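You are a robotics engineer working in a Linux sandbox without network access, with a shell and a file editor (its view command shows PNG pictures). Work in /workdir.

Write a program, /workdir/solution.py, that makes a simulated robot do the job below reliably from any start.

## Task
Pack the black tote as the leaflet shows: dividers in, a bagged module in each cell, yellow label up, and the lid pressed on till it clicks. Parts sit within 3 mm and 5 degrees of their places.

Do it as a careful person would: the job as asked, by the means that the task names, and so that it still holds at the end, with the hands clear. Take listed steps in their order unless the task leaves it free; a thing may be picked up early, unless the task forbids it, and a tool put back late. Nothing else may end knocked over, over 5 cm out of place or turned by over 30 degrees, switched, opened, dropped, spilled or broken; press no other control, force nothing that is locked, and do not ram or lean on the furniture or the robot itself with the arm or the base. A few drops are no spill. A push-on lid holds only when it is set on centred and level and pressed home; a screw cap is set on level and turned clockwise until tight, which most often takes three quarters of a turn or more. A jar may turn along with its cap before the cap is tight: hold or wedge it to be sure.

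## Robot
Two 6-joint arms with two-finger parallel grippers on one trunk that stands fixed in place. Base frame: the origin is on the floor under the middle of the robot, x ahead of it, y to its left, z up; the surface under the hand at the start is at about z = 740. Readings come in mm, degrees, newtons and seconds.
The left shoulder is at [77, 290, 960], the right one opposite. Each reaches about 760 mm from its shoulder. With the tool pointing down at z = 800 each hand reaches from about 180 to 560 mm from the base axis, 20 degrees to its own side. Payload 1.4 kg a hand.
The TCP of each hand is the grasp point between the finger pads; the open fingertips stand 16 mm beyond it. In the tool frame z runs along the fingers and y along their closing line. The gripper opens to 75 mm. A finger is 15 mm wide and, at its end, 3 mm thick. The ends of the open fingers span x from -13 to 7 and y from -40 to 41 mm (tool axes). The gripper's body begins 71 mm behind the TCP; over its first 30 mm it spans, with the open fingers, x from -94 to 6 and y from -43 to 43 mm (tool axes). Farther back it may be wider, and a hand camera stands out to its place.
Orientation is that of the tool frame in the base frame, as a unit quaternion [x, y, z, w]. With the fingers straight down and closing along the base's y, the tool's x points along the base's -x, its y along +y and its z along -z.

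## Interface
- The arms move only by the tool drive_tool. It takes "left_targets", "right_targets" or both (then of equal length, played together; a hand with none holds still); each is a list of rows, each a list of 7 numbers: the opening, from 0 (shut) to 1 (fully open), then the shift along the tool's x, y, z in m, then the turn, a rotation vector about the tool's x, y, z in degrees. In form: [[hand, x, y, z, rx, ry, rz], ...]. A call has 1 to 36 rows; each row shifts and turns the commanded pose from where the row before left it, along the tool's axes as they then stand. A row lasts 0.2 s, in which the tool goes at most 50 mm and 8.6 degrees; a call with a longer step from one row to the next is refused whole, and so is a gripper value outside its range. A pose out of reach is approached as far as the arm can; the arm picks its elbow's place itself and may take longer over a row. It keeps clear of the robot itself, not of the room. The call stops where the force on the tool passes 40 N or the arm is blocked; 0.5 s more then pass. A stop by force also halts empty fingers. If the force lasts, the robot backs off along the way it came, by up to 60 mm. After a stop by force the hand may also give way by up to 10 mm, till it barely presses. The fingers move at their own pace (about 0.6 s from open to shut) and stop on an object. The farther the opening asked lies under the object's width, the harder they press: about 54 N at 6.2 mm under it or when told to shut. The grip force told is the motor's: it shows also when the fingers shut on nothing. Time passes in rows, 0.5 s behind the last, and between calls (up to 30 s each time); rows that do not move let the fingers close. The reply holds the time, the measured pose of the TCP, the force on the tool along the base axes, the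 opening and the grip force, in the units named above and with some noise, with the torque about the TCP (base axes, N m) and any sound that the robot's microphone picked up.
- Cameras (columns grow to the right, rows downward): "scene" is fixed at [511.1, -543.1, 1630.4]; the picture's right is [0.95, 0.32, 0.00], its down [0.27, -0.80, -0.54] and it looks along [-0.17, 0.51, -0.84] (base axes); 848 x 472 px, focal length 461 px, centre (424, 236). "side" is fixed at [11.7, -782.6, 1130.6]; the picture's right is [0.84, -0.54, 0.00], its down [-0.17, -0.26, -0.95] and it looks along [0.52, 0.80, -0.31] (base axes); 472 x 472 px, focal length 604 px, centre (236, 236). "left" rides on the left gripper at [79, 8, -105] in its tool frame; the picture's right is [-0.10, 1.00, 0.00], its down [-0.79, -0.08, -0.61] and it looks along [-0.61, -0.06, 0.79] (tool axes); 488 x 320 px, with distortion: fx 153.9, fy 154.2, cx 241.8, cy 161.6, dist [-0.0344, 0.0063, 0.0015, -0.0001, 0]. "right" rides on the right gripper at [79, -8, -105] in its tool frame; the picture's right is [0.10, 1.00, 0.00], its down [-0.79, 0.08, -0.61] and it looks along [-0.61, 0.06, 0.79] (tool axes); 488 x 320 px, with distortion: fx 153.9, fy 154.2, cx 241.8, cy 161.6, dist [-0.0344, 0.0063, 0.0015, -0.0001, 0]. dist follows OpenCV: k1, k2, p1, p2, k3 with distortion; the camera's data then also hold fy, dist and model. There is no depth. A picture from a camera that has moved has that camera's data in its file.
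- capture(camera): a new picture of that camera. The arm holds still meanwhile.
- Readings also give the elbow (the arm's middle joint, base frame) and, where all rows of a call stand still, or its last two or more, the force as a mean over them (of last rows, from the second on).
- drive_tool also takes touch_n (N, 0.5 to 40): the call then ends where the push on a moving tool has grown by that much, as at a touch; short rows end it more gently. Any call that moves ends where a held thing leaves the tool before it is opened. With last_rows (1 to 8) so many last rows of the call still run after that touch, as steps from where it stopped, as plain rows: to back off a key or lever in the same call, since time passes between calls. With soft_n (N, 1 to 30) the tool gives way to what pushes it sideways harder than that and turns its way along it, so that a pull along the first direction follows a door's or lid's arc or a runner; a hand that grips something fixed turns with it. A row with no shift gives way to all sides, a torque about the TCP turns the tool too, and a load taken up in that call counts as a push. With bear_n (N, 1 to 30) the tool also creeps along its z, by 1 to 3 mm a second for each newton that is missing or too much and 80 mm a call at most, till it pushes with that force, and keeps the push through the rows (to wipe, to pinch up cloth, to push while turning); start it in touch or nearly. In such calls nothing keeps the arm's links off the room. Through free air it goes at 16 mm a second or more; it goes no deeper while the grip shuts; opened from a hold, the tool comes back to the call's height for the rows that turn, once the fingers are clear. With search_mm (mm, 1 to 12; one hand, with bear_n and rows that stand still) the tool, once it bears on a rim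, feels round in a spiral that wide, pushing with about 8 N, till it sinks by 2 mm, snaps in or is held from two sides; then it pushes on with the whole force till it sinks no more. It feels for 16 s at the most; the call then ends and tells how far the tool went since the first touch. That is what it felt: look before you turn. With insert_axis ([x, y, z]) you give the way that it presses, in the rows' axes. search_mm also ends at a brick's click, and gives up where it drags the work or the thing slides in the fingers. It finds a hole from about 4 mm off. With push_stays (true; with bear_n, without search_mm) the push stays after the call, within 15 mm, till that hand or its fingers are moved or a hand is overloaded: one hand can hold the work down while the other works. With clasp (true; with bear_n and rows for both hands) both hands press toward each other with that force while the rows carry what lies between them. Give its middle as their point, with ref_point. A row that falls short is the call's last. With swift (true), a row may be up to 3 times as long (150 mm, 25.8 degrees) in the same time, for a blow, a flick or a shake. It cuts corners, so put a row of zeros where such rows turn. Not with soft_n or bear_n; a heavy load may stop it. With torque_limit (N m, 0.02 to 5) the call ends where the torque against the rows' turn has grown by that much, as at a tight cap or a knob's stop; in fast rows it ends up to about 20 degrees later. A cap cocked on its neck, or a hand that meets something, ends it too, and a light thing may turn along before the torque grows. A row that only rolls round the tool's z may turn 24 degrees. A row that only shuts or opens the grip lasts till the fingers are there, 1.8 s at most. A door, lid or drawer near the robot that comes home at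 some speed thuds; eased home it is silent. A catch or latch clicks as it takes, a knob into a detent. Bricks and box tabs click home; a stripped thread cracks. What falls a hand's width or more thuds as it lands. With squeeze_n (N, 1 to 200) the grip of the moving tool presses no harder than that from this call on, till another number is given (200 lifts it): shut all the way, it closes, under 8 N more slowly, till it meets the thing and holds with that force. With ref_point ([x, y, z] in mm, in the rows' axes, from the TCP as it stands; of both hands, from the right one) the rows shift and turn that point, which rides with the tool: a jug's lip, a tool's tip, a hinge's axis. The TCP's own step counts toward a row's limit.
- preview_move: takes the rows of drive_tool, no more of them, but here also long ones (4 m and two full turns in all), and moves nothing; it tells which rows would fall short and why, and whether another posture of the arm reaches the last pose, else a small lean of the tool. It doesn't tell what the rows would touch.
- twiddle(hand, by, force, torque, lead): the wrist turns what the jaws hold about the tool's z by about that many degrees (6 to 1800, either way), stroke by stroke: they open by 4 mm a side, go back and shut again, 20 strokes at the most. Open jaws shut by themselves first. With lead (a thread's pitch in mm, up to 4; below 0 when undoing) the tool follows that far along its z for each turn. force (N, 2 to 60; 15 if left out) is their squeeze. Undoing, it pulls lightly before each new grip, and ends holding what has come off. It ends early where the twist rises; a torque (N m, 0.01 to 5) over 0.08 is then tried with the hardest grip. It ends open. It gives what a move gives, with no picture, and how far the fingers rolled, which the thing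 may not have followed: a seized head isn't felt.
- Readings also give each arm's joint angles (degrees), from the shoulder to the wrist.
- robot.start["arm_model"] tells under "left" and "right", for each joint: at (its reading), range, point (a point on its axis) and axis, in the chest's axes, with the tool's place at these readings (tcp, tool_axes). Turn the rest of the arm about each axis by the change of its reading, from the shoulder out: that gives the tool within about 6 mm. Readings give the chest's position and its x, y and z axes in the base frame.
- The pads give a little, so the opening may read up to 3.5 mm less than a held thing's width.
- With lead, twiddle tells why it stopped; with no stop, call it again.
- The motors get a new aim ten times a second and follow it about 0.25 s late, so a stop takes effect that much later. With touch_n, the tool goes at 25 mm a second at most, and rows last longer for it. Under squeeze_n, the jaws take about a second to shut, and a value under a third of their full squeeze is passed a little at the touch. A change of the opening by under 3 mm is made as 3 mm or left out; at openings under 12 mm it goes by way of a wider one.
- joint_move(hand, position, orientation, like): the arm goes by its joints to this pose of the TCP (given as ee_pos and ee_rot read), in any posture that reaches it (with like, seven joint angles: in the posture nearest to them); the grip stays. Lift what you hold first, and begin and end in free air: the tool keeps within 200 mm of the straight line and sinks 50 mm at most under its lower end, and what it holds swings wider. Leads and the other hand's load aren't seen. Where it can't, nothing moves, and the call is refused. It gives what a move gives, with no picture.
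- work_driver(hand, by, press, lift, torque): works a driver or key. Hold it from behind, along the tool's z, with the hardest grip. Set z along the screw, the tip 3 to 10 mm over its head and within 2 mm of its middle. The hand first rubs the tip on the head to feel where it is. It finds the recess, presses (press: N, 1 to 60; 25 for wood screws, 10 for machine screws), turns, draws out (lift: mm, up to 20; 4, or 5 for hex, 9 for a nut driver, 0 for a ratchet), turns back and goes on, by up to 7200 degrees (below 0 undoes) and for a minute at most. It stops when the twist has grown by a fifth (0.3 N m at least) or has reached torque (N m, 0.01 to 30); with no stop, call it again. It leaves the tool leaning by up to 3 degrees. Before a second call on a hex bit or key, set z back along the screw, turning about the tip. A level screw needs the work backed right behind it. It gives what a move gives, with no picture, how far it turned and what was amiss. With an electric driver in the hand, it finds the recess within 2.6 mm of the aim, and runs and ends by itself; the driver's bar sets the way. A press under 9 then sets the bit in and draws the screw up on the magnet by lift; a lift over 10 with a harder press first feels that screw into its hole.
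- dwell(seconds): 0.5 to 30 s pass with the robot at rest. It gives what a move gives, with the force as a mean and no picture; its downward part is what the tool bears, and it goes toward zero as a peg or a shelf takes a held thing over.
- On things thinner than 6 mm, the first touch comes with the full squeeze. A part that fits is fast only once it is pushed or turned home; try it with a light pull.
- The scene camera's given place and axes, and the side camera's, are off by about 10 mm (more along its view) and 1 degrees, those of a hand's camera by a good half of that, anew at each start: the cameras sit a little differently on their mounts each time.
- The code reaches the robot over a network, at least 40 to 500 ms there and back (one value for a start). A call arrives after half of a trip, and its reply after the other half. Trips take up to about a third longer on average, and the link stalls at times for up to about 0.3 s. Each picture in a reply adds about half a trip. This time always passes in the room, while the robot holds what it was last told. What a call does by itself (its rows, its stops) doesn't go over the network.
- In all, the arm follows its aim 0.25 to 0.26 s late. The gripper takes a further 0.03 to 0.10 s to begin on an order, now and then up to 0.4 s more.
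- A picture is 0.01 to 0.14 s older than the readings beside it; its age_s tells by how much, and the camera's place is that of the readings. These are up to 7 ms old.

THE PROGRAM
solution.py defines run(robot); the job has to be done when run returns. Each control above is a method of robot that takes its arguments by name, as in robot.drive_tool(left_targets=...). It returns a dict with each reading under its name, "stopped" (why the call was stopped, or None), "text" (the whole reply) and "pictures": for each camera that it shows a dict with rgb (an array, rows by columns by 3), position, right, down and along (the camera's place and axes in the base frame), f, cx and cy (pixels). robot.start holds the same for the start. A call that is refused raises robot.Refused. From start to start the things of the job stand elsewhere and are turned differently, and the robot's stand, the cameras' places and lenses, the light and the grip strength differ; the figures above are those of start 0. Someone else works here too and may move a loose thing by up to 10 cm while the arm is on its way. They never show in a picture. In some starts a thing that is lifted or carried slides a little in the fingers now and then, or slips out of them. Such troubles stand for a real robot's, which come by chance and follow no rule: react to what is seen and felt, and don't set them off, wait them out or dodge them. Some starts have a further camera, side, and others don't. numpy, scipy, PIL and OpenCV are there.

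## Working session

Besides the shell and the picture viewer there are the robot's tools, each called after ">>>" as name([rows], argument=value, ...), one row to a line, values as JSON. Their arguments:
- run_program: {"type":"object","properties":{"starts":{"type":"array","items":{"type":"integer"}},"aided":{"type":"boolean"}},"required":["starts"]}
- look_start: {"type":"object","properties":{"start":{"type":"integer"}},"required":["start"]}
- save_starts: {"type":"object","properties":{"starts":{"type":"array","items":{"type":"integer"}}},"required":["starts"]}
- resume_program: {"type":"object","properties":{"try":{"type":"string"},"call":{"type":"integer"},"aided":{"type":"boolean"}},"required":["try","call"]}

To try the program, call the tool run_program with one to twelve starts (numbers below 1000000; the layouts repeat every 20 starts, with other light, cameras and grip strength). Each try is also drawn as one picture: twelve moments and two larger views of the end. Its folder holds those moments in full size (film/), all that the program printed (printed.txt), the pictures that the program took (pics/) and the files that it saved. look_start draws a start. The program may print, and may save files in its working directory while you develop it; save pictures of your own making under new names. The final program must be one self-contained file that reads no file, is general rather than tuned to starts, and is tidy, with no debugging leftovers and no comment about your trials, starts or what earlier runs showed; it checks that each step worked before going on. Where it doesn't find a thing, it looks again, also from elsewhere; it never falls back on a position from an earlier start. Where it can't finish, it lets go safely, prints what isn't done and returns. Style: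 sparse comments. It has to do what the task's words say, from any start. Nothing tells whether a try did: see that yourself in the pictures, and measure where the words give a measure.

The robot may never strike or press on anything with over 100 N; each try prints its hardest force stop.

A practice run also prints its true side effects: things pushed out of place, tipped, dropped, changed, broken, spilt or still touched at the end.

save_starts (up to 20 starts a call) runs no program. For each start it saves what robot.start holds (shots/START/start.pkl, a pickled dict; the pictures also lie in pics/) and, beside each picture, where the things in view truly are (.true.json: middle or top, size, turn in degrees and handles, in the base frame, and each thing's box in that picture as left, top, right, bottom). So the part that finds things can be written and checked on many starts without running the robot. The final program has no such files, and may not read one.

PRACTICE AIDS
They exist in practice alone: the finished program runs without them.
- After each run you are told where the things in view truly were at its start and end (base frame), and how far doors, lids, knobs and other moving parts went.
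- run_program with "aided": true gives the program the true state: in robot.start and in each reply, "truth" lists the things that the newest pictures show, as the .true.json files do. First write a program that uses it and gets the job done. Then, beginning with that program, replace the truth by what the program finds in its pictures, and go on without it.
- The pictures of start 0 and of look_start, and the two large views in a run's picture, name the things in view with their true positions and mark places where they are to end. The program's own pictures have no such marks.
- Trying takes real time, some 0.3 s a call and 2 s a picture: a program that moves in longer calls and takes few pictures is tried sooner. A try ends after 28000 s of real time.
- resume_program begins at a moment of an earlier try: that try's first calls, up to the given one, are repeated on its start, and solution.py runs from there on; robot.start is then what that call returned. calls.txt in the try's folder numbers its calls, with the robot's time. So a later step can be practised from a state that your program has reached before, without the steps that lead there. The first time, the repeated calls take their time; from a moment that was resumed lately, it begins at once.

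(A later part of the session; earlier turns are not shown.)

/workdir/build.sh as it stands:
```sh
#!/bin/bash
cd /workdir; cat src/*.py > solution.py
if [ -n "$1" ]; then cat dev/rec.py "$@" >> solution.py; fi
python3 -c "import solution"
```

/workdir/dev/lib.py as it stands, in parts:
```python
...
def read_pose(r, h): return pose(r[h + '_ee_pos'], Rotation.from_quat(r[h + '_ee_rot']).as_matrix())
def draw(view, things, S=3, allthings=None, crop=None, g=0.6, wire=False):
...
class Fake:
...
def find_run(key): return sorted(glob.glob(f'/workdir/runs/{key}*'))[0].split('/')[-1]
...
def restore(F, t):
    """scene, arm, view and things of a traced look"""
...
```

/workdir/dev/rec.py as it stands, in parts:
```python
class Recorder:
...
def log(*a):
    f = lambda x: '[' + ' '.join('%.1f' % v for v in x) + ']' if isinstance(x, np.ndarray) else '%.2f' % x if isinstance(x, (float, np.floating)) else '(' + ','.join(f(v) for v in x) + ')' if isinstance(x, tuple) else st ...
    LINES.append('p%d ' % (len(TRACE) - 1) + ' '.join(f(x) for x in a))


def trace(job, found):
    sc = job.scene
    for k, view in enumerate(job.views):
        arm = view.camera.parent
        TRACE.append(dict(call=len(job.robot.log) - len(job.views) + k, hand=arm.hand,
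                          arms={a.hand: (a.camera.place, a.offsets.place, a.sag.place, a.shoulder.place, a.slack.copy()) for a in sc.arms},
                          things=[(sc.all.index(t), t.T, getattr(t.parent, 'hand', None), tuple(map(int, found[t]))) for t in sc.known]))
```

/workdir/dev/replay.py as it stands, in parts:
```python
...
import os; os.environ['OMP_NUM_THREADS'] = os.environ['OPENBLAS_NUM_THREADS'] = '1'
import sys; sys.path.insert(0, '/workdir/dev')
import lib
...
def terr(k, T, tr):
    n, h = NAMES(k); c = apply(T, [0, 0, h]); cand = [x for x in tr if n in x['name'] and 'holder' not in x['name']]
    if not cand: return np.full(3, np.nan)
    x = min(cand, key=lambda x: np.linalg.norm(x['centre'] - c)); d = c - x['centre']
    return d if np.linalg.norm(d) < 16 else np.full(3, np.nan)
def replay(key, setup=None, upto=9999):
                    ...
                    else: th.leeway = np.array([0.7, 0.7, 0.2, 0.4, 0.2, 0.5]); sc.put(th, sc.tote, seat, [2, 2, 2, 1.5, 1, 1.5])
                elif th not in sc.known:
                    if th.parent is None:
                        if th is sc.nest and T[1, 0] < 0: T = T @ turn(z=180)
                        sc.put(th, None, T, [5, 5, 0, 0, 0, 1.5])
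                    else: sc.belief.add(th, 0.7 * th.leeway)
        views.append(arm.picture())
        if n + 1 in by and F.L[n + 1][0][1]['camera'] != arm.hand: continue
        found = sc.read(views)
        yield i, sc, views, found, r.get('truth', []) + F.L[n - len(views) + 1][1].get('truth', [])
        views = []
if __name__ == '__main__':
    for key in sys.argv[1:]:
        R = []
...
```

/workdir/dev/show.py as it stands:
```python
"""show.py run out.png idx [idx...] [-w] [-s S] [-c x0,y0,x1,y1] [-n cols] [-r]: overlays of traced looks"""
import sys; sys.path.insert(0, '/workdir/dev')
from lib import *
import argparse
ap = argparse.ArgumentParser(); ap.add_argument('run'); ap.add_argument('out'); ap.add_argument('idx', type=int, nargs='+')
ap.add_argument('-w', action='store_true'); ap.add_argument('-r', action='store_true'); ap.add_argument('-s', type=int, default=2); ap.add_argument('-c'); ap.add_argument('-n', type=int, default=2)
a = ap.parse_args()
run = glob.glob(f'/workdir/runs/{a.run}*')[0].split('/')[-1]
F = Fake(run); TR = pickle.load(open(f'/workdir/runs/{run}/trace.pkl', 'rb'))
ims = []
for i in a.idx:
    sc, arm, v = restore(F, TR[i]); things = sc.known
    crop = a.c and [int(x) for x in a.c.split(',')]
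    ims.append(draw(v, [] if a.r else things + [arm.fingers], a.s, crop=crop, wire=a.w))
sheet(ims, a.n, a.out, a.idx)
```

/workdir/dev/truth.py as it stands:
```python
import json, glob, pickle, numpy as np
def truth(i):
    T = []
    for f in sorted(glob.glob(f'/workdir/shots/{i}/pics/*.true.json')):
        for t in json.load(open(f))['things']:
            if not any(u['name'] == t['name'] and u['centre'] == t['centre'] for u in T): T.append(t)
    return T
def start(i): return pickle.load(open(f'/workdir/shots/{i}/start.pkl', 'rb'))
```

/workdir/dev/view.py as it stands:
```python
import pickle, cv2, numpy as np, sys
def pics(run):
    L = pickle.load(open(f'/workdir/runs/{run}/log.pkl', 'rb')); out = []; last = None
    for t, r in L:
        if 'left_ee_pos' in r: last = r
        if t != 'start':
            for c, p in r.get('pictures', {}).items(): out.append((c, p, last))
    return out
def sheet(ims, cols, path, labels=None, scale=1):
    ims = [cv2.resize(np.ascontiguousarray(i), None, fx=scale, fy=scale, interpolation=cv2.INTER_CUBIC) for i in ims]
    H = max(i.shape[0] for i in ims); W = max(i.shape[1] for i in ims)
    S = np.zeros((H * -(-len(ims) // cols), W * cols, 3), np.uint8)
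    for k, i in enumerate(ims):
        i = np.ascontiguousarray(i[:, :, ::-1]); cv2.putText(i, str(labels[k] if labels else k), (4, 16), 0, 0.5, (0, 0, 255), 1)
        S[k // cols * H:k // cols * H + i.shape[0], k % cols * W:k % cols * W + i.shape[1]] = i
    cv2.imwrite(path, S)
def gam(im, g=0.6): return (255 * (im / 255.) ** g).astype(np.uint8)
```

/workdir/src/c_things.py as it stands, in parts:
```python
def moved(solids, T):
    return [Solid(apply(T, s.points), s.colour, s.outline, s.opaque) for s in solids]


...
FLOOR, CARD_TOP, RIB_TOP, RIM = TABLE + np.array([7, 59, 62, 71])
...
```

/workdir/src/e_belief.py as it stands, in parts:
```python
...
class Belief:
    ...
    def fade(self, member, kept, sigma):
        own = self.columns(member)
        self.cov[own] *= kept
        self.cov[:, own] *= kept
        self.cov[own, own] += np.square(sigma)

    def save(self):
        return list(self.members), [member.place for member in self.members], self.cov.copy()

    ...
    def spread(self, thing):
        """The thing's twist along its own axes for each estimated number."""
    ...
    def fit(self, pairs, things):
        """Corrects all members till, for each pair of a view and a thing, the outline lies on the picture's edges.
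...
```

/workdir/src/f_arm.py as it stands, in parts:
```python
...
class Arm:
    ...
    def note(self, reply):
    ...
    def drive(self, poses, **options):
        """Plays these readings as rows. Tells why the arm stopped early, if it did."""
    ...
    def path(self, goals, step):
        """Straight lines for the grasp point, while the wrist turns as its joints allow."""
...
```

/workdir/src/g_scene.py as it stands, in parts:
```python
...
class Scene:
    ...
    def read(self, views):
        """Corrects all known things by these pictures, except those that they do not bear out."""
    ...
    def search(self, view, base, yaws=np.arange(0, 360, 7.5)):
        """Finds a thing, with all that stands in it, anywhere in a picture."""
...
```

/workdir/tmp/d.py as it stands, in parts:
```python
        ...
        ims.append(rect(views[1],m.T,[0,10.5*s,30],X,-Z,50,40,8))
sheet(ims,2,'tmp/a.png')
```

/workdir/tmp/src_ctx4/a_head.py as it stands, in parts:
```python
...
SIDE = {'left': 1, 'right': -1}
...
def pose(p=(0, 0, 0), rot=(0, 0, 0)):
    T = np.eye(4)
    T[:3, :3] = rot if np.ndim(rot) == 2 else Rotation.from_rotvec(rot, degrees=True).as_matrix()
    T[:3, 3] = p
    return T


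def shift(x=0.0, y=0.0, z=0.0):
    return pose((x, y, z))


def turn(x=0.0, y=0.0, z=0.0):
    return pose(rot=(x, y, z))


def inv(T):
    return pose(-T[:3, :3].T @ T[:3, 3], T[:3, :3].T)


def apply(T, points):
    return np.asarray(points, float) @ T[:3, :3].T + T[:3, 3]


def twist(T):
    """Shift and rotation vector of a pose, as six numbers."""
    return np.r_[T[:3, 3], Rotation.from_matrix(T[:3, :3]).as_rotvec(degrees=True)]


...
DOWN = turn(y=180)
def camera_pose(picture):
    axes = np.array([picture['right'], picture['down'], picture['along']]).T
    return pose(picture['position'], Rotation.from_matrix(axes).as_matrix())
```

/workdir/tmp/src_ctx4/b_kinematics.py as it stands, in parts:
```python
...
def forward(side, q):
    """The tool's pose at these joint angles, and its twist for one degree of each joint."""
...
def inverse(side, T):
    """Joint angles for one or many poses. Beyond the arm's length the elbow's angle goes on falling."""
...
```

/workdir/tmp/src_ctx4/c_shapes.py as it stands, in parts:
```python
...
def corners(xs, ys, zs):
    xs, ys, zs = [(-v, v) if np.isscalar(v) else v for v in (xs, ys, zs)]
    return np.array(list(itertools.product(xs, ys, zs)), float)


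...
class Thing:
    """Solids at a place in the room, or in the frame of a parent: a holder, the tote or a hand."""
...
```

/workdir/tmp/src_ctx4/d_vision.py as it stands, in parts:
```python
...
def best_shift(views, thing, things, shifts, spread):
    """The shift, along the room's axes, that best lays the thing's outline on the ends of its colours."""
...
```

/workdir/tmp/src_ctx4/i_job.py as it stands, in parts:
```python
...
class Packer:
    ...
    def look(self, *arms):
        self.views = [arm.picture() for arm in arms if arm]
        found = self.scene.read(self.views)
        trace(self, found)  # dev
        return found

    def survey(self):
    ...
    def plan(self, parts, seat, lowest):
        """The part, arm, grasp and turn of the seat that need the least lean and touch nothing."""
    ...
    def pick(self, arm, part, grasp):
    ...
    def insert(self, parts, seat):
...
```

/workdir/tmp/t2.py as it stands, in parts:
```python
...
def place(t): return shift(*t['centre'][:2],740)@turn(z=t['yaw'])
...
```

```bash
cd /workdir && cat > tmp/t1.py <<'E'
import sys; sys.path.insert(0,'/workdir/dev')
from replay import *
ims=[]
for i, sc, views, found, tr in replay('011_start0', upto=47):
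    if i<8 or i>41:
        print(i, [v.camera.parent.hand[0] for v in views], 'tote', terr(1, sc.tote.T, tr), [tuple(map(int,found[t])) for t in (sc.nest, sc.tote, sc.lid, sc.card_holder, sc.bag_holder)])
    if i in (3,47):
        for a in sc.arms: print('   ', a.hand, twist(inv(a.nominal)@a.shoulder.place), a.offsets.place, twist(a.sag.place), twist(inv(a.mount)@a.camera.place))
    if i==47:
        ims=[draw(v, sc.known+[v.camera.parent.fingers],2) for v in views]
sheet(ims,2,'tmp/a.png',['47a','47b'])
E
python3 tmp/t1.py; sed -n 1,12p runs/011_start0/log.txt
```

```text
0 ['r'] tote [nan nan nan] [(0, 0), (0, 0), (0, 0), (0, 0), (0, 0)]
1 ['r'] tote [nan nan nan] [(61, 65), (64, 72), (59, 59), (0, 0), (31, 34)]
2 ['l'] tote [  6.52 -14.27   0.  ] [(48, 48), (52, 61), (64, 81), (0, 0), (57, 63)]
3 ['l'] tote [  5.83 -14.07   0.  ] [(35, 70), (34, 71), (34, 42), (0, 37), (0, 17)]
    left [10.37  1.14  3.76 -0.16  0.61 -0.04] [ 0.17  1.01 -0.38  0.33 -0.64  0.46] [-0.86  0.05 -0.02 -0.01  0.08 -0.17] [-1.29  1.25 -0.67 -0.03 -0.23 -0.22]
    right [ 0.04 -2.79  0.74 -0.04  0.23 -0.1 ] [-0.4   0.34  0.23  1.75  1.08 -2.97] [-0.01 -0.21 -0.03  0.01  0.03 -0.04] [ 3.17  2.17 -0.16  0.15 -0.13 -0.07]
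4 ['l'] tote [  3.37 -12.68   0.  ] [(0, 0), (0, 0), (0, 0), (69, 72), (0, 0)]
5 ['l'] tote [  3.15 -12.4    0.  ] [(0, 0), (0, 0), (0, 0), (62, 63), (0, 0)]
7 ['l', 'r'] tote [  2.15 -11.72   0.  ] [(85, 93), (281, 308), (105, 105), (0, 63), (104, 105)]
43 ['l', 'r'] tote [-2.   -9.72 -0.  ] [(68, 70), (209, 225), (259, 260), (26, 36), (48, 48)]
44 ['r'] tote [-1.96 -9.52 -0.  ] [(41, 41), (26, 28), (34, 41), (0, 0), (35, 41)]
45 ['r'] tote [-1.99 -9.51 -0.  ] [(34, 36), (32, 34), (26, 27), (0, 0), (44, 45)]
47 ['r', 'l'] tote [-2.1  -9.32 -0.  ] [(93, 125), (132, 243), (58, 102), (58, 77), (0, 0)]
    left [13.68  3.15  0.75  0.11 -0.57 -0.16] [ 0.64  0.82 -0.15  2.59 -1.06  3.1 ] [ 0.85 -0.95 -0.53  0.03  0.22 -0.17] [-0.44  1.11 -1.12 -0.13 -0.6  -0.26]
    right [ 4.91 -3.5  -3.11 -0.15 -0.24 -0.13] [-0.41  0.12 -0.24  2.94  0.32 -4.32] [-0.08  0.98 -0.94 -0.05  0.13  0.23] [ 2.71  1.65  0.27 -0.01  0.02 -0.11]
p0 search lid 0.88
p0 search nest 0.71
p0 search bag holder 0.79
p2 search divider holder 0.61
p3 plan short divider left pitch,offset,lean,tilt (20,0,0.00,0.00)
p3 watch right 21 (250,25,15) None
p4 at part (96,107) [418.3 278.9 746.0]
p5 at part (94,106) [418.2 279.2 746.0]
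p5 gripped 2.30 54.40 [0.0 0.4 1.6] [-0.6 0.6 0.6 0.1 0.1 -0.3]
p5 slid? [2.0 -0.0 -0.4 -0.1 -1.1 0.0] (112,143) (113,140)
p7 held (112,143) (279,307) off [-1.6 -4.6 88.8 -0.5 1.1 0.2]
p7   low [0.4 -0.8 79.4 -0.1 0.0 -0.0] [-2.3 1.7 -0.7] 0.00
```

View /workdir/tmp/a.png

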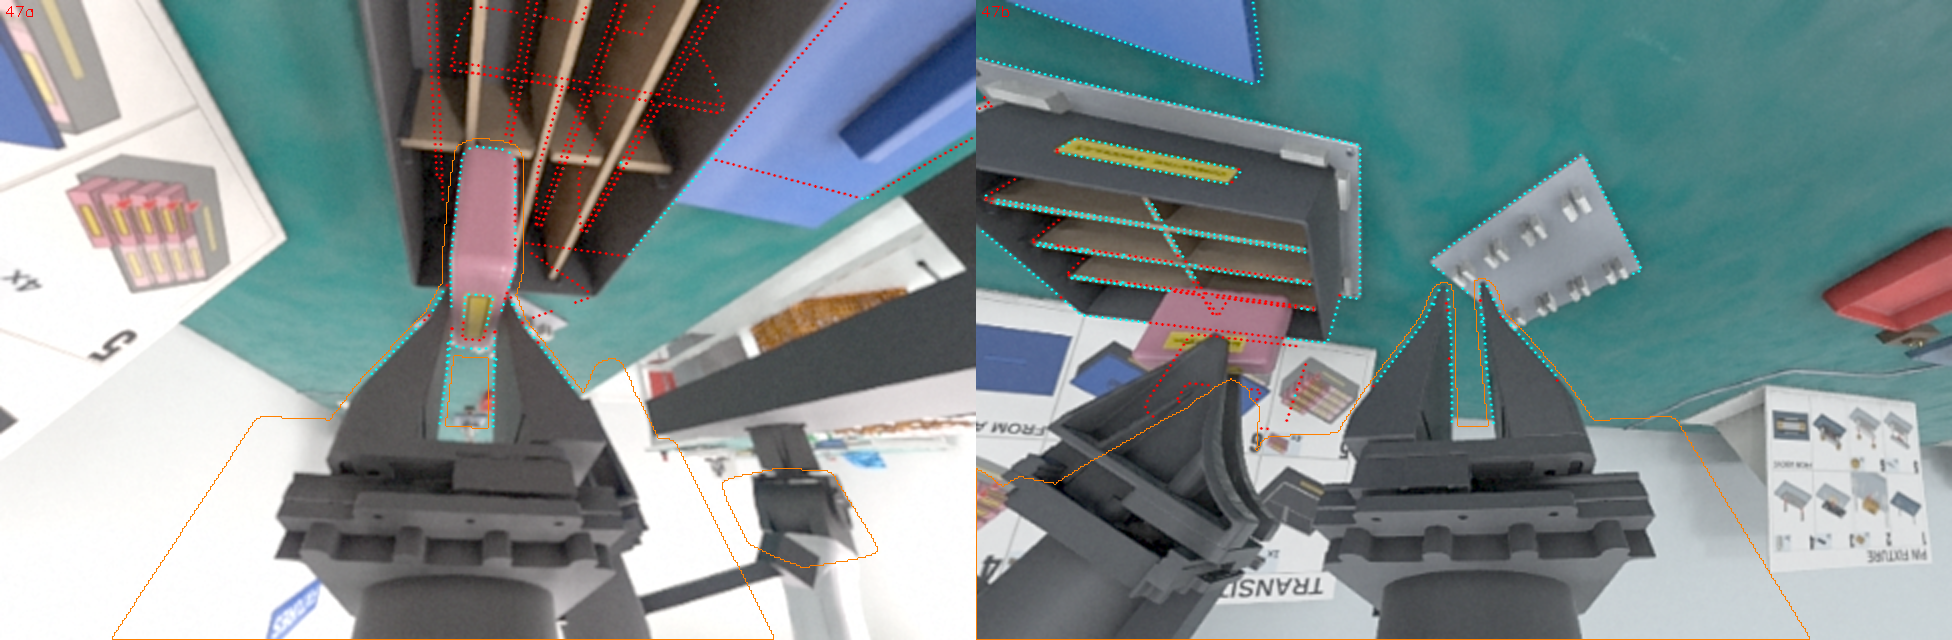

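```bash
cd /workdir && python3 dev/show.py 011_start0 tmp/a.png 0 1 2 3 -s 2 -n 2
```

```text
(no output)
```

View /workdir/tmp/a.png

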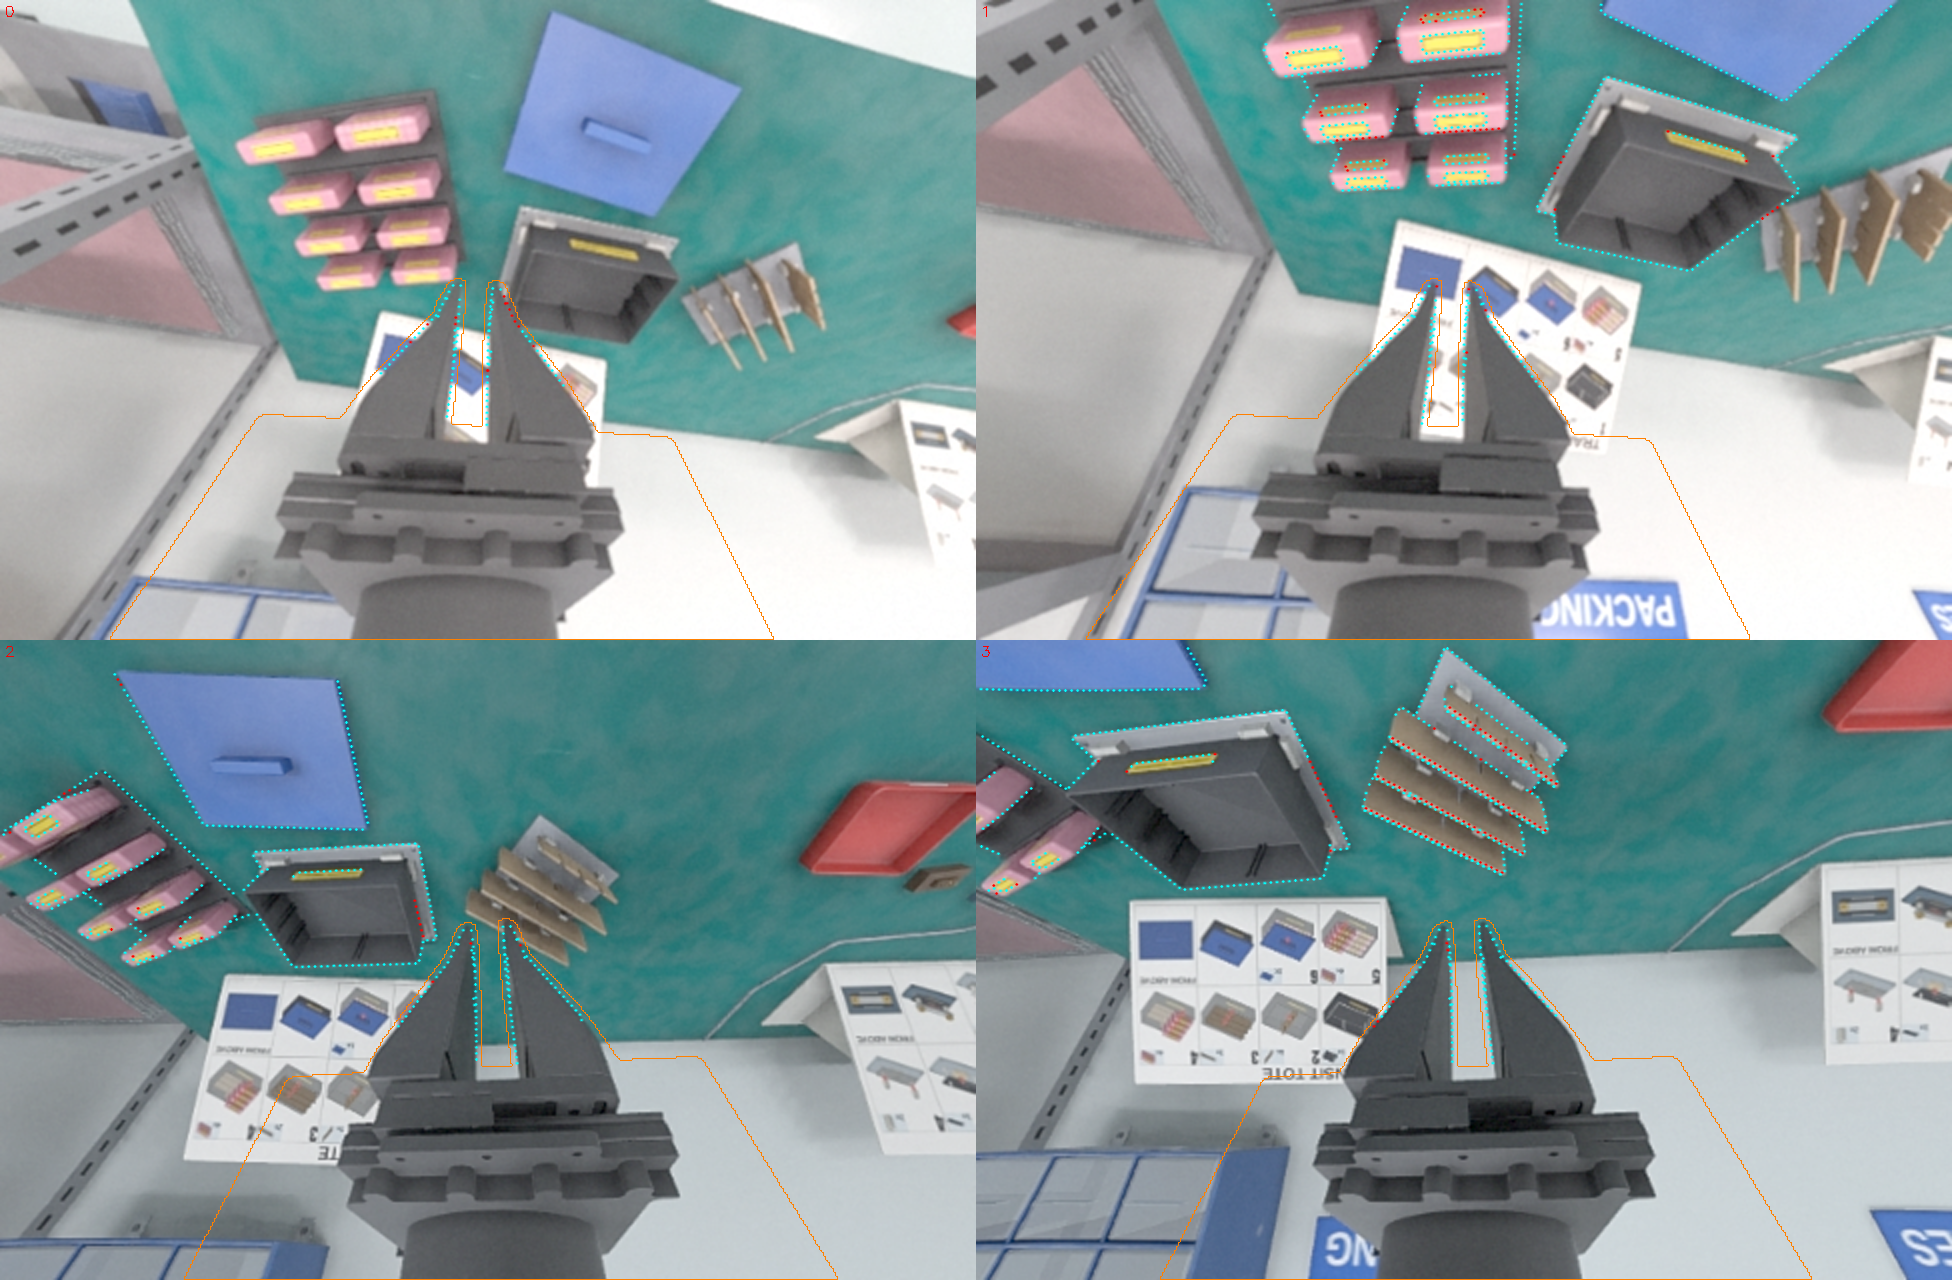

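```bash
cd /workdir && python3 - <<'E'
def sub(f, a, b):
    s = open(f).read(); assert s.count(a) == 1, (f, a, s.count(a)); open(f, 'w').write(s.replace(a, b))
sub('dev/replay.py', """        found = sc.read(views)
""", """        found = sc.read(views)
        if i + 1 < len(TR):
            for k, T, hand, f in TR[i + 1]['things']:
                if sc.all[k] in sc.patch and sc.all[k] not in sc.known: sc.search(views[0], sc.all[k])
""")
E
python3 tmp/t1.py
```

```text
0 ['r'] tote [11.81 -5.96  0.  ] [(0, 0), (0, 0), (0, 0), (0, 0), (0, 0)]
1 ['r'] tote [ 7.97 -6.6   0.  ] [(61, 65), (64, 72), (59, 59), (0, 0), (32, 34)]
2 ['l'] tote [-1.38 -4.58  0.  ] [(48, 48), (51, 62), (79, 79), (0, 0), (59, 62)]
3 ['l'] tote [-5.21 -2.94  0.  ] [(58, 69), (64, 68), (45, 45), (45, 48), (25, 26)]
    left [ 6.26  2.27  1.37 -0.23 -0.19 -0.02] [ 0.08  0.45  0.31  2.4  -0.88  2.74] [-0.3  -0.13 -0.27  0.27  0.05 -0.07] [-1.05  0.95 -0.74 -0.21 -0.34 -0.26]
    right [ 1.53 -1.22  0.5  -0.04 -0.06  0.03] [ 0.15  0.51  0.37  1.75  0.44 -4.47] [-0.07  0.03 -0.32 -0.13  0.08 -0.1 ] [ 2.85  1.96  0.02  0.12  0.   -0.1 ]
4 ['l'] tote [-6.25 -2.68  0.  ] [(5, 12), (0, 0), (0, 0), (69, 73), (0, 0)]
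5 ['l'] tote [-6.24 -2.44  0.  ] [(0, 0), (0, 0), (0, 0), (62, 62), (0, 0)]
7 ['l', 'r'] tote [-6.97 -3.2   0.  ] [(93, 93), (278, 307), (105, 105), (36, 82), (84, 107)]
43 ['l', 'r'] tote [-7.85 -3.6   0.  ] [(68, 70), (208, 225), (259, 261), (38, 38), (48, 48)]
44 ['r'] tote [-7.82 -3.01  0.  ] [(40, 40), (26, 28), (34, 41), (0, 0), (37, 41)]
45 ['r'] tote [-7.86 -2.87  0.  ] [(34, 35), (31, 33), (25, 27), (0, 0), (43, 44)]
47 ['r', 'l'] tote [-7.83 -2.85 -0.  ] [(94, 127), (112, 237), (57, 100), (57, 77), (0, 0)]
    left [ 4.96  3.   -0.35 -0.03 -0.86 -0.01] [ 0.05  0.88  0.03  2.81 -1.03  3.38] [ 0.69 -0.62 -0.65  0.06  0.14 -0.  ] [-0.37  1.13 -1.03 -0.1  -0.64 -0.29]
    right [ 4.26 -0.75 -1.15 -0.18 -0.56 -0.03] [-0.09  0.45  0.28  2.46  0.22 -4.96] [ 0.36 -0.12 -0.29  0.03  0.14 -0.  ] [ 2.51  1.54  0.36 -0.03  0.11 -0.11]
```

```bash
cd /workdir && cat > tmp/t1.py <<'E'
import sys; sys.path.insert(0,'/workdir/dev')
from replay import *
import replay as rp
orig = Scene.read
def read(self, views):
    if len(views)==2 and self.arms[1].held in self.modules:
        v=views[0]; arm=v.camera.parent; b=self.belief
        S=b.spread(v.camera); print('cam sigma', np.sqrt(np.diag(S@b.cov@S.T)), 'q', arm.q, 'force', arm.force)
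        static=[t for t in self.known if t is not arm.held]
        steps=np.arange(-36,37,3); sh=corners(steps,steps,np.arange(-12,13,4))
        tot=0
        import time; t0=time.time()
        g=Thing('', [s for t in static for s in moved(t.solids,t.T)])
        print(best_shift([v], g, [g], sh, 3), time.time()-t0)
        saved=b.save()
        for d in corners((-15,0,15),(-15,0,15),(0,)):
            arm.sag.place=arm.sag.place@shift(*d); b.fade(arm.sag,1,[5,5,5,1.5,1.5,1.5])
            f=self.fit([v],static); print(d, sum(f.values()), twist(arm.sag.place)); b.restore(saved)
        sys.exit()
    return orig(self, views)
Scene.read=read
for _ in replay('011_start0', upto=47): pass
E
python3 tmp/t1.py; grep -n "p4[3-7]" runs/011_start0/log.txt | head -20
```

```text
cam sigma [5.22 2.99 5.01 0.48 0.65 0.49] q [ 32.4  63.6  26.8  67.6  66.5 -50. ] force [-4.9 -3.7 -1.1]
(np.float64(0.20541743255167638), array([18., 24., 12.])) 0.9957983493804932
[-15. -15.   0.] [158 786] [-10.39 -13.76   1.13   0.31   0.49  -0.03]
[-15.   0.   0.] [160 738] [-14.72   2.11   2.9    0.11   1.02   1.31]
[-15.  15.   0.] [173 707] [-12.66  12.59   0.67   0.48   0.86  -0.07]
[  0. -15.   0.] [174 818] [  3.06 -13.47   2.56   0.37  -0.02   1.18]
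[0. 0. 0.] [164 772] [ 0.2   2.86 -1.92 -0.31  1.36  1.46]
[ 0. 15.  0.] [174 753] [ 3.4  15.49  3.14 -0.9   0.09  0.06]
[ 15. -15.   0.] [238 830] [ 24.   -11.84   1.81  -0.56   0.63  -0.04]
[15.  0.  0.] [114 826] [18.72 -1.86  0.63  0.18  0.36 -1.2 ]
[15. 15.  0.] [467 733] [23.81 18.99  8.43 -1.02  1.7   1.49]
115:p43 PLACED long divider (144,200) [0.0 0.1 0.0 -0.2 0.0 0.0]
116:p43 plan module right pitch,offset,lean,tilt (28,0,0.00,0.00)
117:p43 watch left 21 (250,25,15) None
118:p44 at part (79,82) [474.5 -243.2 745.0]
119:p45 at part (83,86) [474.6 -243.2 745.0]
120:p45 gripped 20.30 32.40 [1.4 -0.1 1.7] [-0.3 0.0 -1.6 0.2 0.1 0.2]
121:p45 slid? [21.0 -0.0 5.2 0.1 -27.6 -0.0] (68,138) (46,123)
122:p47 held (69,138) (113,235) off [-2.2 0.5 87.9 2.3 0.6 0.3]
123:p47   low [4.0 -6.5 70.6 0.7 -0.9 -0.1] [4.6 3.5 0.6] 0.00
124:p47   low [2.4 0.0 69.9 1.5 -0.3 -0.5] [-0.6 0.3 -0.6] 2.42
125:p47   low [-2.3 0.8 65.0 1.4 0.1 -0.0] [-3.0 -2.9 -0.4] 0.00
126:p47 slid? [22.6 -0.0 6.9 0.0 -27.5 -0.0] (59,135) (39,111)
```

```bash
cd /workdir && cat > tmp/t2.py <<'E'
import sys; sys.path.insert(0,'/workdir/dev')
from lib import *
run=find_run('011_start0'); F=Fake(run); TR=pickle.load(open(f'/workdir/runs/{run}/trace.pkl','rb'))
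c=TR[46]['call']; sc=Scene(F); arm=sc.arms[1]
for n in range(c-2,c+9):
    k,r=F.L[n]
    tr=[x for x in r.get('truth',[]) if 'module' in x['name'] and x['centre'][2]>790]
    if 'left_ee_pos' in r: print(n,k[0],[ (a,len(b)) for a,b in k[1].items()], r['t'], r['right_ee_pos'], r['right_joint angles'], r['stopped'], [x['centre'] for x in tr])
    else:
        p=list(r['pictures'].values())[0]; print(n,k, {a:b for a,b in r.items() if a in('t',)}, p.get('age_s'), (camera_pose(p)@inv(arm.mount))[:3,3], [x['centre'] for x in tr])
print(F.L[c-1][1]['text'][-500:])
for i in range(46,54):
    print(i,[ (apply(T,[0,0,29])) for k,T,h,f in TR[i]['things'] if h], [apply(T,[0,0,29]) for k,T,h,f in TR[i]['things'] if k==1])
E
python3 tmp/t2.py
```

```text
199 drive_tool [('right_targets', 7)] 256.4 [482.4, -237.0, 878.7] [3.1, 40.5, 0.0, 72.6, 72.5, 62.1, -101.1] None [[487.0, -236.0, 851.0]]
200 drive_tool [('right_targets', 10)] 259.3 [518.8, 32.9, 902.3] [32.4, 63.6, 0.0, 26.8, 67.6, 66.5, -50.0] None [[508.0, 12.0, 840.0]]
201 ('capture', {'camera': 'right'}) {} 0.016 [515.99  32.12 894.28] [[504.0, 10.0, 834.0]]
202 ('capture', {'camera': 'left'}) {} 0.024 [398.82 149.84 880.74] [[504.0, 10.0, 835.0]]
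203 drive_tool [('right_targets', 3)] 264.2 [510.8, 27.6, 876.6] [32.6, 63.6, 0.0, 32.0, 65.7, 67.2, -49.6] None [[515.0, 16.0, 842.0]]
204 drive_tool [('right_targets', 1)] 265.1 [516.5, 28.5, 876.1] [32.2, 64.0, 0.0, 31.5, 64.7, 67.0, -49.4] None [[519.0, 19.0, 841.0]]
205 drive_tool [('right_targets', 1)] 266.0 [517.2, 32.8, 871.2] [32.5, 65.4, 0.0, 30.1, 64.6, 66.7, -49.6] None [[521.0, 22.0, 836.0]]
206 drive_tool [('right_targets', 1)] 266.8 [516.4, 30.7, 873.3] [32.2, 65.4, 0.0, 29.6, 65.6, 66.2, -50.0] None [[518.0, 21.0, 838.0]]
207 ('capture', {'camera': 'right'}) {} 0.027 [516.54  32.11 873.09] [[518.0, 21.0, 838.0]]
208 ('capture', {'camera': 'left'}) {} 0.046 [398.7  149.98 880.73] [[518.0, 21.0, 838.0]]
209 drive_tool [('right_targets', 1)] 271.8 [514.6, 32.1, 867.6] [32.5, 66.2, 0.0, 29.1, 65.9, 66.2, -49.9] None [[519.0, 22.0, 835.0]]
0.2]
left_elbow: [156.8, 255.0, 1209.0]
right_ee_pos: [518.8, 32.9, 902.3]
right_ee_rot: [-0.662, 0.698, 0.168, 0.216]
right_force: [-4.9, -3.7, -1.1]
right_wrist_torque: [0.03, -0.04, 0.04]
right_finger_gap: 20.3
right_finger_force: 32.7
right_joint angles: [32.4, 63.6, 0.0, 26.8, 67.6, 66.5, -50.0]
right_elbow: [277.1, -162.9, 1077.1]
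right joints allow a turn about the tool's z of: [10.0, -60.0]
chest position: [-0.1, 0.0, 959.8]
chest axes: [[1.0, 0.0, 0.0], [0.0, 1.0, 0.0], [0.0, 0.0, 1.0]]
46 [array([513.25,  18.31, 863.92])] [array([467.6 , -26.89, 769.  ])]
47 [array([513.25,  18.31, 863.92])] [array([467.6 , -26.89, 769.  ])]
48 [array([512.45,  18.28, 842.99])] [array([467.51, -26.95, 769.  ])]
49 [array([512.45,  18.28, 842.99])] [array([467.51, -26.95, 769.  ])]
50 [array([525.11,  23.41, 852.4 ])] [array([467.51, -26.92, 769.  ])]
51 [array([525.11,  23.41, 852.4 ])] [array([467.51, -26.92, 769.  ])]
52 [array([510.71,  15.23, 833.53])] [array([467.54, -26.87, 769.  ])]
53 [array([510.71,  15.23, 833.53])] [array([467.54, -26.87, 769.  ])]
```

```bash
cd /workdir && cat > tmp/t2.py <<'E'
import sys; sys.path.insert(0,'/workdir/dev')
from lib import *
print({k:[j['range'] for j in v['joints']] if 'joints' in v else v.keys() for k,v in start(0)['arm_model'].items()})
for d in sorted(glob.glob('/workdir/runs/01[01]*')):
    F=Fake(d.split('/')[-1]); prev={}; out=[]
    for n,(k,r) in enumerate(F.L):
        if 'left_ee_pos' not in r or n==0: continue
        for h in SIDE:
            if r[h+'_finger_force']<15: prev.pop(h,None); continue
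            T=read_pose(r,h); c=[x for x in r.get('truth',[]) if ('module' in x['name'] or 'divider' in x['name']) and 'holder' not in x['name']]
            nm='module' if r[h+'_finger_gap']>15 else 'divider'
            c=[x for x in c if nm in x['name']]
            if not c: continue
            g=apply(T,[0,0,25]); x=min(c,key=lambda x:np.linalg.norm(x['centre']-g))
            e=apply(inv(T),x['centre'])
            if h in prev and np.linalg.norm(e-prev[h][0])>9 and np.linalg.norm(e)<70: out.append((n,h[0],nm,(e-prev[h][0]).round(0),r[h+'_joint angles'],len(k[1].get(h+'_targets',[])),x['tilt'],prev[h][1], round(np.degrees(np.arccos(min(1,abs((T@prev[h][2])[2,2]))))) ))
            prev[h]=(e,x['tilt'],prev[h][2] if h in prev else inv(T))
    print(d)
    for o in out[:14]: print('  ',*o)
E
python3 tmp/t2.py
```

```text
{'left': dict_keys(['at', 'range', 'point', 'axis', 'slides', 'tcp', 'tool_axes']), 'right': dict_keys(['at', 'range', 'point', 'axis', 'slides', 'tcp', 'tool_axes'])}
/workdir/runs/010_start7
   194 r module [6. 3. 6.] [36.9, 63.8, 0.0, 30.4, 73.9, 74.5, -52.6] 1 2 3 1
/workdir/runs/011_start0
   25 l divider [ 0. 11.  1.] [39.6, 54.1, 0.0, 46.3, 60.2, 104.1, 34.4] 12 1 3 4
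   70 l divider [-10.  -0.   4.] [27.3, 53.7, 0.0, 49.8, 68.5, 81.9, 113.9] 10 0 3 6
   114 l divider [-11.   1.   6.] [26.9, 42.9, 0.0, 69.0, 60.3, 82.2, 113.4] 11 1 3 6
   200 r module [38. 17. 17.] [32.4, 63.6, 0.0, 26.8, 67.6, 66.5, -50.0] 10 3 1 4
   203 r module [-24. -17. -17.] [32.6, 63.6, 0.0, 32.0, 65.7, 67.2, -49.6] 3 2 3 1
   222 r module [20. 16. 10.] [31.9, 69.9, 0.0, 19.4, 69.3, 66.0, -50.1] 1 1 0 4
/workdir/runs/011_start11
/workdir/runs/011_start16
   272 l module [ 1.  9. -3.] [23.1, 28.0, 0.0, 90.1, 55.5, 69.9, -63.1] 13 0 1 2
/workdir/runs/011_start3
```

```bash
cd /workdir && cat > tmp/t2.py <<'E'
import sys; sys.path.insert(0,'/workdir/dev')
from lib import *
m=start(0)['arm_model']['right']; print(m['range'], m['slides'])
for key,rng in (('011_start0',range(199,226)),('010_start7',range(190,204))):
    F=Fake(find_run(key))
    for n in rng:
        if n>=len(F.L): break
        k,r=F.L[n]
        if 'left_ee_pos' not in r: continue
        h='right'; T=read_pose(r,h); c=[x for x in r.get('truth',[]) if 'module' in x['name']]
        if not c: continue
        x=min(c,key=lambda x:np.linalg.norm(x['centre']-apply(T,[0,0,25])))
        q=np.delete(r[h+'_joint angles'],2)
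        print(n,q,T[:3,3],'mod-read',(x['centre']-T[:3,3]).round(0),'F',r[h+'_force'],r[h+'_wrist_torque'],r['stopped'], (forward(-1,q)[0]-T)[:3,3].round(1))
E
python3 tmp/t2.py
```

```text
[[-148.0, 173.0], [-88.0, 118.0], [0.0, 0.0], [2.0, 175.0], [-88.0, 88.0], [2.0, 178.0], [-118.0, 118.0]] [False, False, False, False, False, False, False]
199 [   3.1   40.5   72.6   72.5   62.1 -101.1] [ 482.4 -237.   878.7] mod-read [  5.   1. -28.] F [2.4, 0.9, -1.4] [0.0, -0.02, -0.01] None [ 0.1 -0.4  0.3]
200 [ 32.4  63.6  26.8  67.6  66.5 -50. ] [518.8  32.9 902.3] mod-read [-11. -21. -62.] F [-4.9, -3.7, -1.1] [0.03, -0.04, 0.04] None [-0.3  0.   0.3]
203 [ 32.6  63.6  32.   65.7  67.2 -49.6] [510.8  27.6 876.6] mod-read [  4. -12. -35.] F [4.6, 3.5, 0.6] [-0.02, 0.0, 0.0] None [-0.3  0.3 -0.2]
204 [ 32.2  64.   31.5  64.7  67.  -49.4] [516.5  28.5 876.1] mod-read [  2. -10. -35.] F [-0.6, 0.3, -0.6] [-0.04, 0.0, -0.02] None [ 0.2 -0.4  0.2]
205 [ 32.5  65.4  30.1  64.6  66.7 -49.6] [517.2  32.8 871.2] mod-read [  4. -11. -35.] F [-3.0, -2.9, -0.4] [-0.02, -0.11, 0.0] None [ 0.1  0.  -0.4]
206 [ 32.2  65.4  29.6  65.6  66.2 -50. ] [516.4  30.7 873.3] mod-read [  2. -10. -35.] F [-3.7, -2.9, -1.9] [0.03, -0.04, -0.01] None [ 0.1 -0.4 -0.5]
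209 [ 32.5  66.2  29.1  65.9  66.2 -49.9] [514.6  32.1 867.6] mod-read [  4. -10. -33.] F [6.7, 3.9, -0.1] [0.0, 0.07, 0.03] None [-0.6  0.2 -0. ]
210 [ 32.   65.7  29.4  65.3  66.1 -49.9] [518.4  30.  871.2] mod-read [  2.  -9. -35.] F [-5.1, -3.8, -1.3] [-0.03, -0.01, -0.01] None [ 0.2 -0.3  0.1]
211 [ 32.   65.6  30.8  64.7  66.1 -49.9] [517.1  28.6 865.4] mod-read [  1.  -9. -35.] F [-5.4, -2.9, -0.3] [0.03, 0.0, -0.04] None [-0.4 -0.1  0. ]
212 [ 32.1  64.9  31.8  63.4  66.1 -49.8] [518.9  30.5 868.2] mod-read [  2.  -8. -35.] F [5.5, 3.1, 0.7] [-0.01, -0.01, 0.0] None [-0.4  0.4 -0.2]
213 [ 32.   64.7  31.2  64.1  65.9 -49.8] [518.   30.2 872.5] mod-read [  2.  -8. -34.] F [-3.9, -2.2, -0.6] [0.02, -0.01, 0.0] None [0.4 0.1 0. ]
214 [ 32.1  65.8  30.3  64.4  65.9 -49.8] [518.3  30.9 866.4] mod-read [  2. -10. -35.] F [2.5, 1.7, 0.5] [-0.03, 0.03, 0.0] None [-0.3  0.3  0.2]
215 [ 31.9  66.4  29.8  64.8  65.6 -50. ] [518.   30.  863.2] mod-read [  1. -10. -34.] F [-5.1, -2.3, -1.6] [-0.02, -0.02, 0.0] None [ 0.  -0.1  0.1]
216 [ 32.   67.6  27.5  65.5  65.6 -49.7] [520.   32.3 863.3] mod-read [  0. -11. -35.] F [5.9, 3.3, 3.6] [-0.07, 0.07, 0.0] None [-0.1  0.   0.1]
217 [ 31.9  66.6  29.9  64.2  65.5 -49.8] [519.1  30.6 861.8] mod-read [  1. -10. -34.] F [0.0, 0.4, 4.5] [-0.19, 0.08, -0.03] None [ 0.1  0.4 -0.3]
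218 [ 32.   66.1  30.4  63.7  65.5 -49.8] [520.   32.4 864.8] mod-read [  0. -11. -37.] F [-5.9, -3.8, 4.3] [-0.11, 0.05, -0.02] None [-0.4  0.  -0.7]
219 [ 31.9  66.2  30.9  63.7  65.5 -49.8] [518.8  30.4 860.8] mod-read [  2.  -9. -33.] F [-3.8, -1.0, 4.0] [-0.06, 0.09, 0.01] None [-0.3  0.2 -0.3]
220 [ 31.8  66.2  30.9  63.6  65.4 -49.8] [519.   30.3 860.5] mod-read [  2.  -9. -32.] F [-2.3, -1.7, 5.6] [-0.16, 0.09, -0.04] None [ 0.3 -0.1  0.2]
221 [ 31.8  66.6  30.1  64.   65.4 -49.8] [519.5  30.8 860.3] mod-read [  2.  -9. -32.] F [-0.3, -0.1, 7.1] [-0.12, 0.09, -0.05] None [ 0.2 -0.3  0.4]
222 [ 31.9  69.9  19.4  69.3  66.  -50.1] [527.3  33.9 879.9] mod-read [-13. -19. -52.] F [-5.9, -3.9, 4.6] [0.18, -0.08, -0.07] None [-0.   0.3  0.4]
190 [  9.2   0.5 127.7  39.5  76.1 -44.7] [ 328.  -246.6  875.4] mod-read [ -1.  -0. -20.] F [0.2, 1.0, -1.7] [0.0, 0.0, 0.02] None [0.  0.  0.3]
191 [ 36.8  63.9  28.9  75.5  75.  -52. ] [476.7  23.9 879.7] mod-read [  3.   3. -16.] F [-5.7, -3.9, -1.1] [-0.02, -0.01, -0.06] None [ 0.  -0.2  0.4]
194 [ 36.9  63.8  30.4  73.9  74.5 -52.6] [477.   26.7 874.5] mod-read [  0.  -1. -24.] F [1.6, 0.9, 0.6] [-0.02, 0.06, -0.03] None [ 0.1 -0.1  0.1]
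195 [ 36.7  64.3  31.3  73.   74.3 -52.7] [477.9  26.1 866.4] mod-read [ -2.  -0. -23.] F [-1.5, -1.7, -0.6] [-0.04, -0.03, -0.05] None [-0.1 -0.5 -0.1]
196 [ 36.7  64.3  31.2  73.   74.3 -52.7] [478.2  25.8 866.5] mod-read [ -2.   0. -24.] F [-2.0, -1.2, -0.1] [-0.01, -0.03, -0.01] None [-0.1 -0.   0.2]
199 [ 36.5  65.4  29.1  74.   74.2 -52.8] [480.3  25.4 866.3] mod-read [ -2.   2. -23.] F [-2.2, -2.8, -0.3] [0.0, -0.03, -0.04] None [0.1 0.  0.2]
200 [ 36.4  65.5  28.9  74.   74.3 -52.9] [481.1  25.1 866.1] mod-read [ -2.   1. -23.] F [-0.8, -0.6, -0.8] [-0.03, -0.04, -0.04] None [ 0.5 -0.3  0.5]
201 [ 36.5  65.5  29.   74.2  74.1 -52.5] [479.8  25.2 866.3] mod-read [ -2.   1. -23.] F [2.3, 1.9, 0.6] [-0.07, 0.01, 0.04] None [-0.4  0.1 -0.3]
202 [ 36.5  65.4  29.4  74.   74.1 -52.5] [479.7  24.6 865.4] mod-read [ -3.   1. -23.] F [0.8, 0.9, 1.2] [0.01, 0.02, 0.0] None [-0.6  0.4 -0.3]
203 [ 36.3  65.4  30.3  73.   74.1 -52.6] [481.   24.5 861.5] mod-read [ -2.   2. -24.] F [4.6, 4.1, 0.1] [-0.01, 0.05, -0.02] None [ 0.1 -0.3 -0.3]
```

```bash
cd /workdir && cat > dev/m_elbow.py <<'E'


def run(robot):
    robot = Recorder(robot)
    job = Packer(robot)
    sc = job.scene
    try:
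        job.survey()
        part, arm, grasp, seat = job.plan(list(sc.modules), shift(43.6, -46, 7), FLOOR + 27)
        job.pick(arm, part, grasp)
        job.look(arm)
        def at(elbow, heading=15):
            # wrist kept at about the same height and pitch
            best = None
            for r in np.arange(250, 700, 1.0):
                T = shift(60, 300 * arm.side, 930) @ turn(z=-arm.side * heading) @ shift(x=r) @ turn(y=-15) @ DOWN
                e = abs(inverse(arm.side, T)[2] - elbow)
                if best is None or e < best[0]: best = e, T
            return best[1]
        def rep(tag):
            r = arm.reply; c = [x for x in r['truth'] if 'module' in x['name']]
            x = min(c, key=lambda x: np.linalg.norm(x['centre'] - arm.read[:3, 3]))
            log(tag, arm.q, 'inhand', apply(inv(arm.read), x['centre']), 'z', arm.read[2, 3], arm.force, r['stopped'])
        def goto(T, step):
            n = int(max(np.linalg.norm((T - arm.read)[:3, 3]) / step, np.linalg.norm(twist(inv(arm.read) @ T)[3:]) / 7)) + 1
            d = twist(inv(arm.read) @ T); A = arm.read
            arm.drive([A @ pose(d[:3] * k / n, d[3:] * k / n) for k in range(1, n + 1)])
        for step in (35, 12):
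            for e in (45, 36, 31, 27, 23, 19):
                goto(at(75), 35); rep('home')
                goto(at(e), step); rep('to %d step %d' % (e, step))
                arm.note(robot.dwell(seconds=1)); rep('   dwell')
                arm.drive([arm.read]); rep('   zero')
                arm.drive([shift(z=-5) @ arm.read]); rep('   down')
                arm.drive([shift(z=8) @ arm.read]); rep('   up')
    except Exception as e:
        import traceback
        print(repr(e)[:200]); log(traceback.format_exc()[-900:])
    robot.save()
E
./build.sh dev/m_elbow.py
```

```text
(no output)
```

>>> run_program(starts=[0], aided=true)

```text
start 0: the program ran to its end; ended at 137 s after 96 calls; force stops 0; side effects: bagged module is still touched; picture: runs/012_start0/film.png
truly, at the start (base frame, mm): short divider middle [426.0, 283.0, 772.0], turned -126.0 degrees; long divider middle [458.0, 261.0, 772.0], turned -126.0 degrees; long divider middle [487.0, 240.0, 772.0], turned -126.0 degrees; long divider middle [516.0, 219.0, 772.0], turned -126.0 degrees; bagged module middle [334.0, -283.0, 774.0], turned -73.0 degrees; bagged module middle [386.0, -267.0, 774.0], turned -73.0 degrees; bagged module middle [437.0, -252.0, 774.0], turned -73.0 degrees; bagged module middle [489.0, -236.0, 774.0], turned -73.0 degrees; bagged module middle [365.0, -383.0, 774.0], turned -73.0 degrees; bagged module middle [416.0, -367.0, 774.0], turned -73.0 degrees; bagged module middle [468.0, -351.0, 774.0], turned -73.0 degrees; bagged module middle [519.0, -335.0, 774.0], turned -73.0 degrees; blue lid middle [301.0, -58.0, 758.0], turned -95.0 degrees; divider holder middle [471.0, 251.0, 751.0], turned -126.0 degrees; black tote middle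 [480.0, -20.0, 777.0], turned -90.0 degrees; bag holder middle [427.0, -309.0, 747.0], turned -73.0 degrees
truly, at the end (base frame, mm): short divider middle [426.0, 283.0, 772.0], turned -126.0 degrees; long divider middle [458.0, 261.0, 772.0], turned -126.0 degrees; long divider middle [487.0, 240.0, 772.0], turned -126.0 degrees; long divider middle [516.0, 219.0, 772.0], turned -126.0 degrees; bagged module middle [334.0, -283.0, 774.0], turned -73.0 degrees; bagged module middle [386.0, -267.0, 774.0], turned -73.0 degrees; bagged module middle [437.0, -252.0, 774.0], turned -73.0 degrees; bagged module middle [552.0, -175.0, 897.0], turned -161.0 degrees; bagged module middle [364.0, -383.0, 774.0], turned -73.0 degrees; bagged module middle [416.0, -367.0, 774.0], turned -73.0 degrees; bagged module middle [468.0, -351.0, 774.0], turned -73.0 degrees; bagged module middle [519.0, -335.0, 774.0], turned -73.0 degrees; blue lid middle [301.0, -58.0, 758.0], turned -95.0 degrees; tote leaflet middle [738.0, -110.0, 873.0], turned -95.0 degrees; black tote middle [480.0, -20.0, 777.0], turned -90.0 degrees; bag holder middle [427.0, -309.0, 747.0], turned -73.0 degrees
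```

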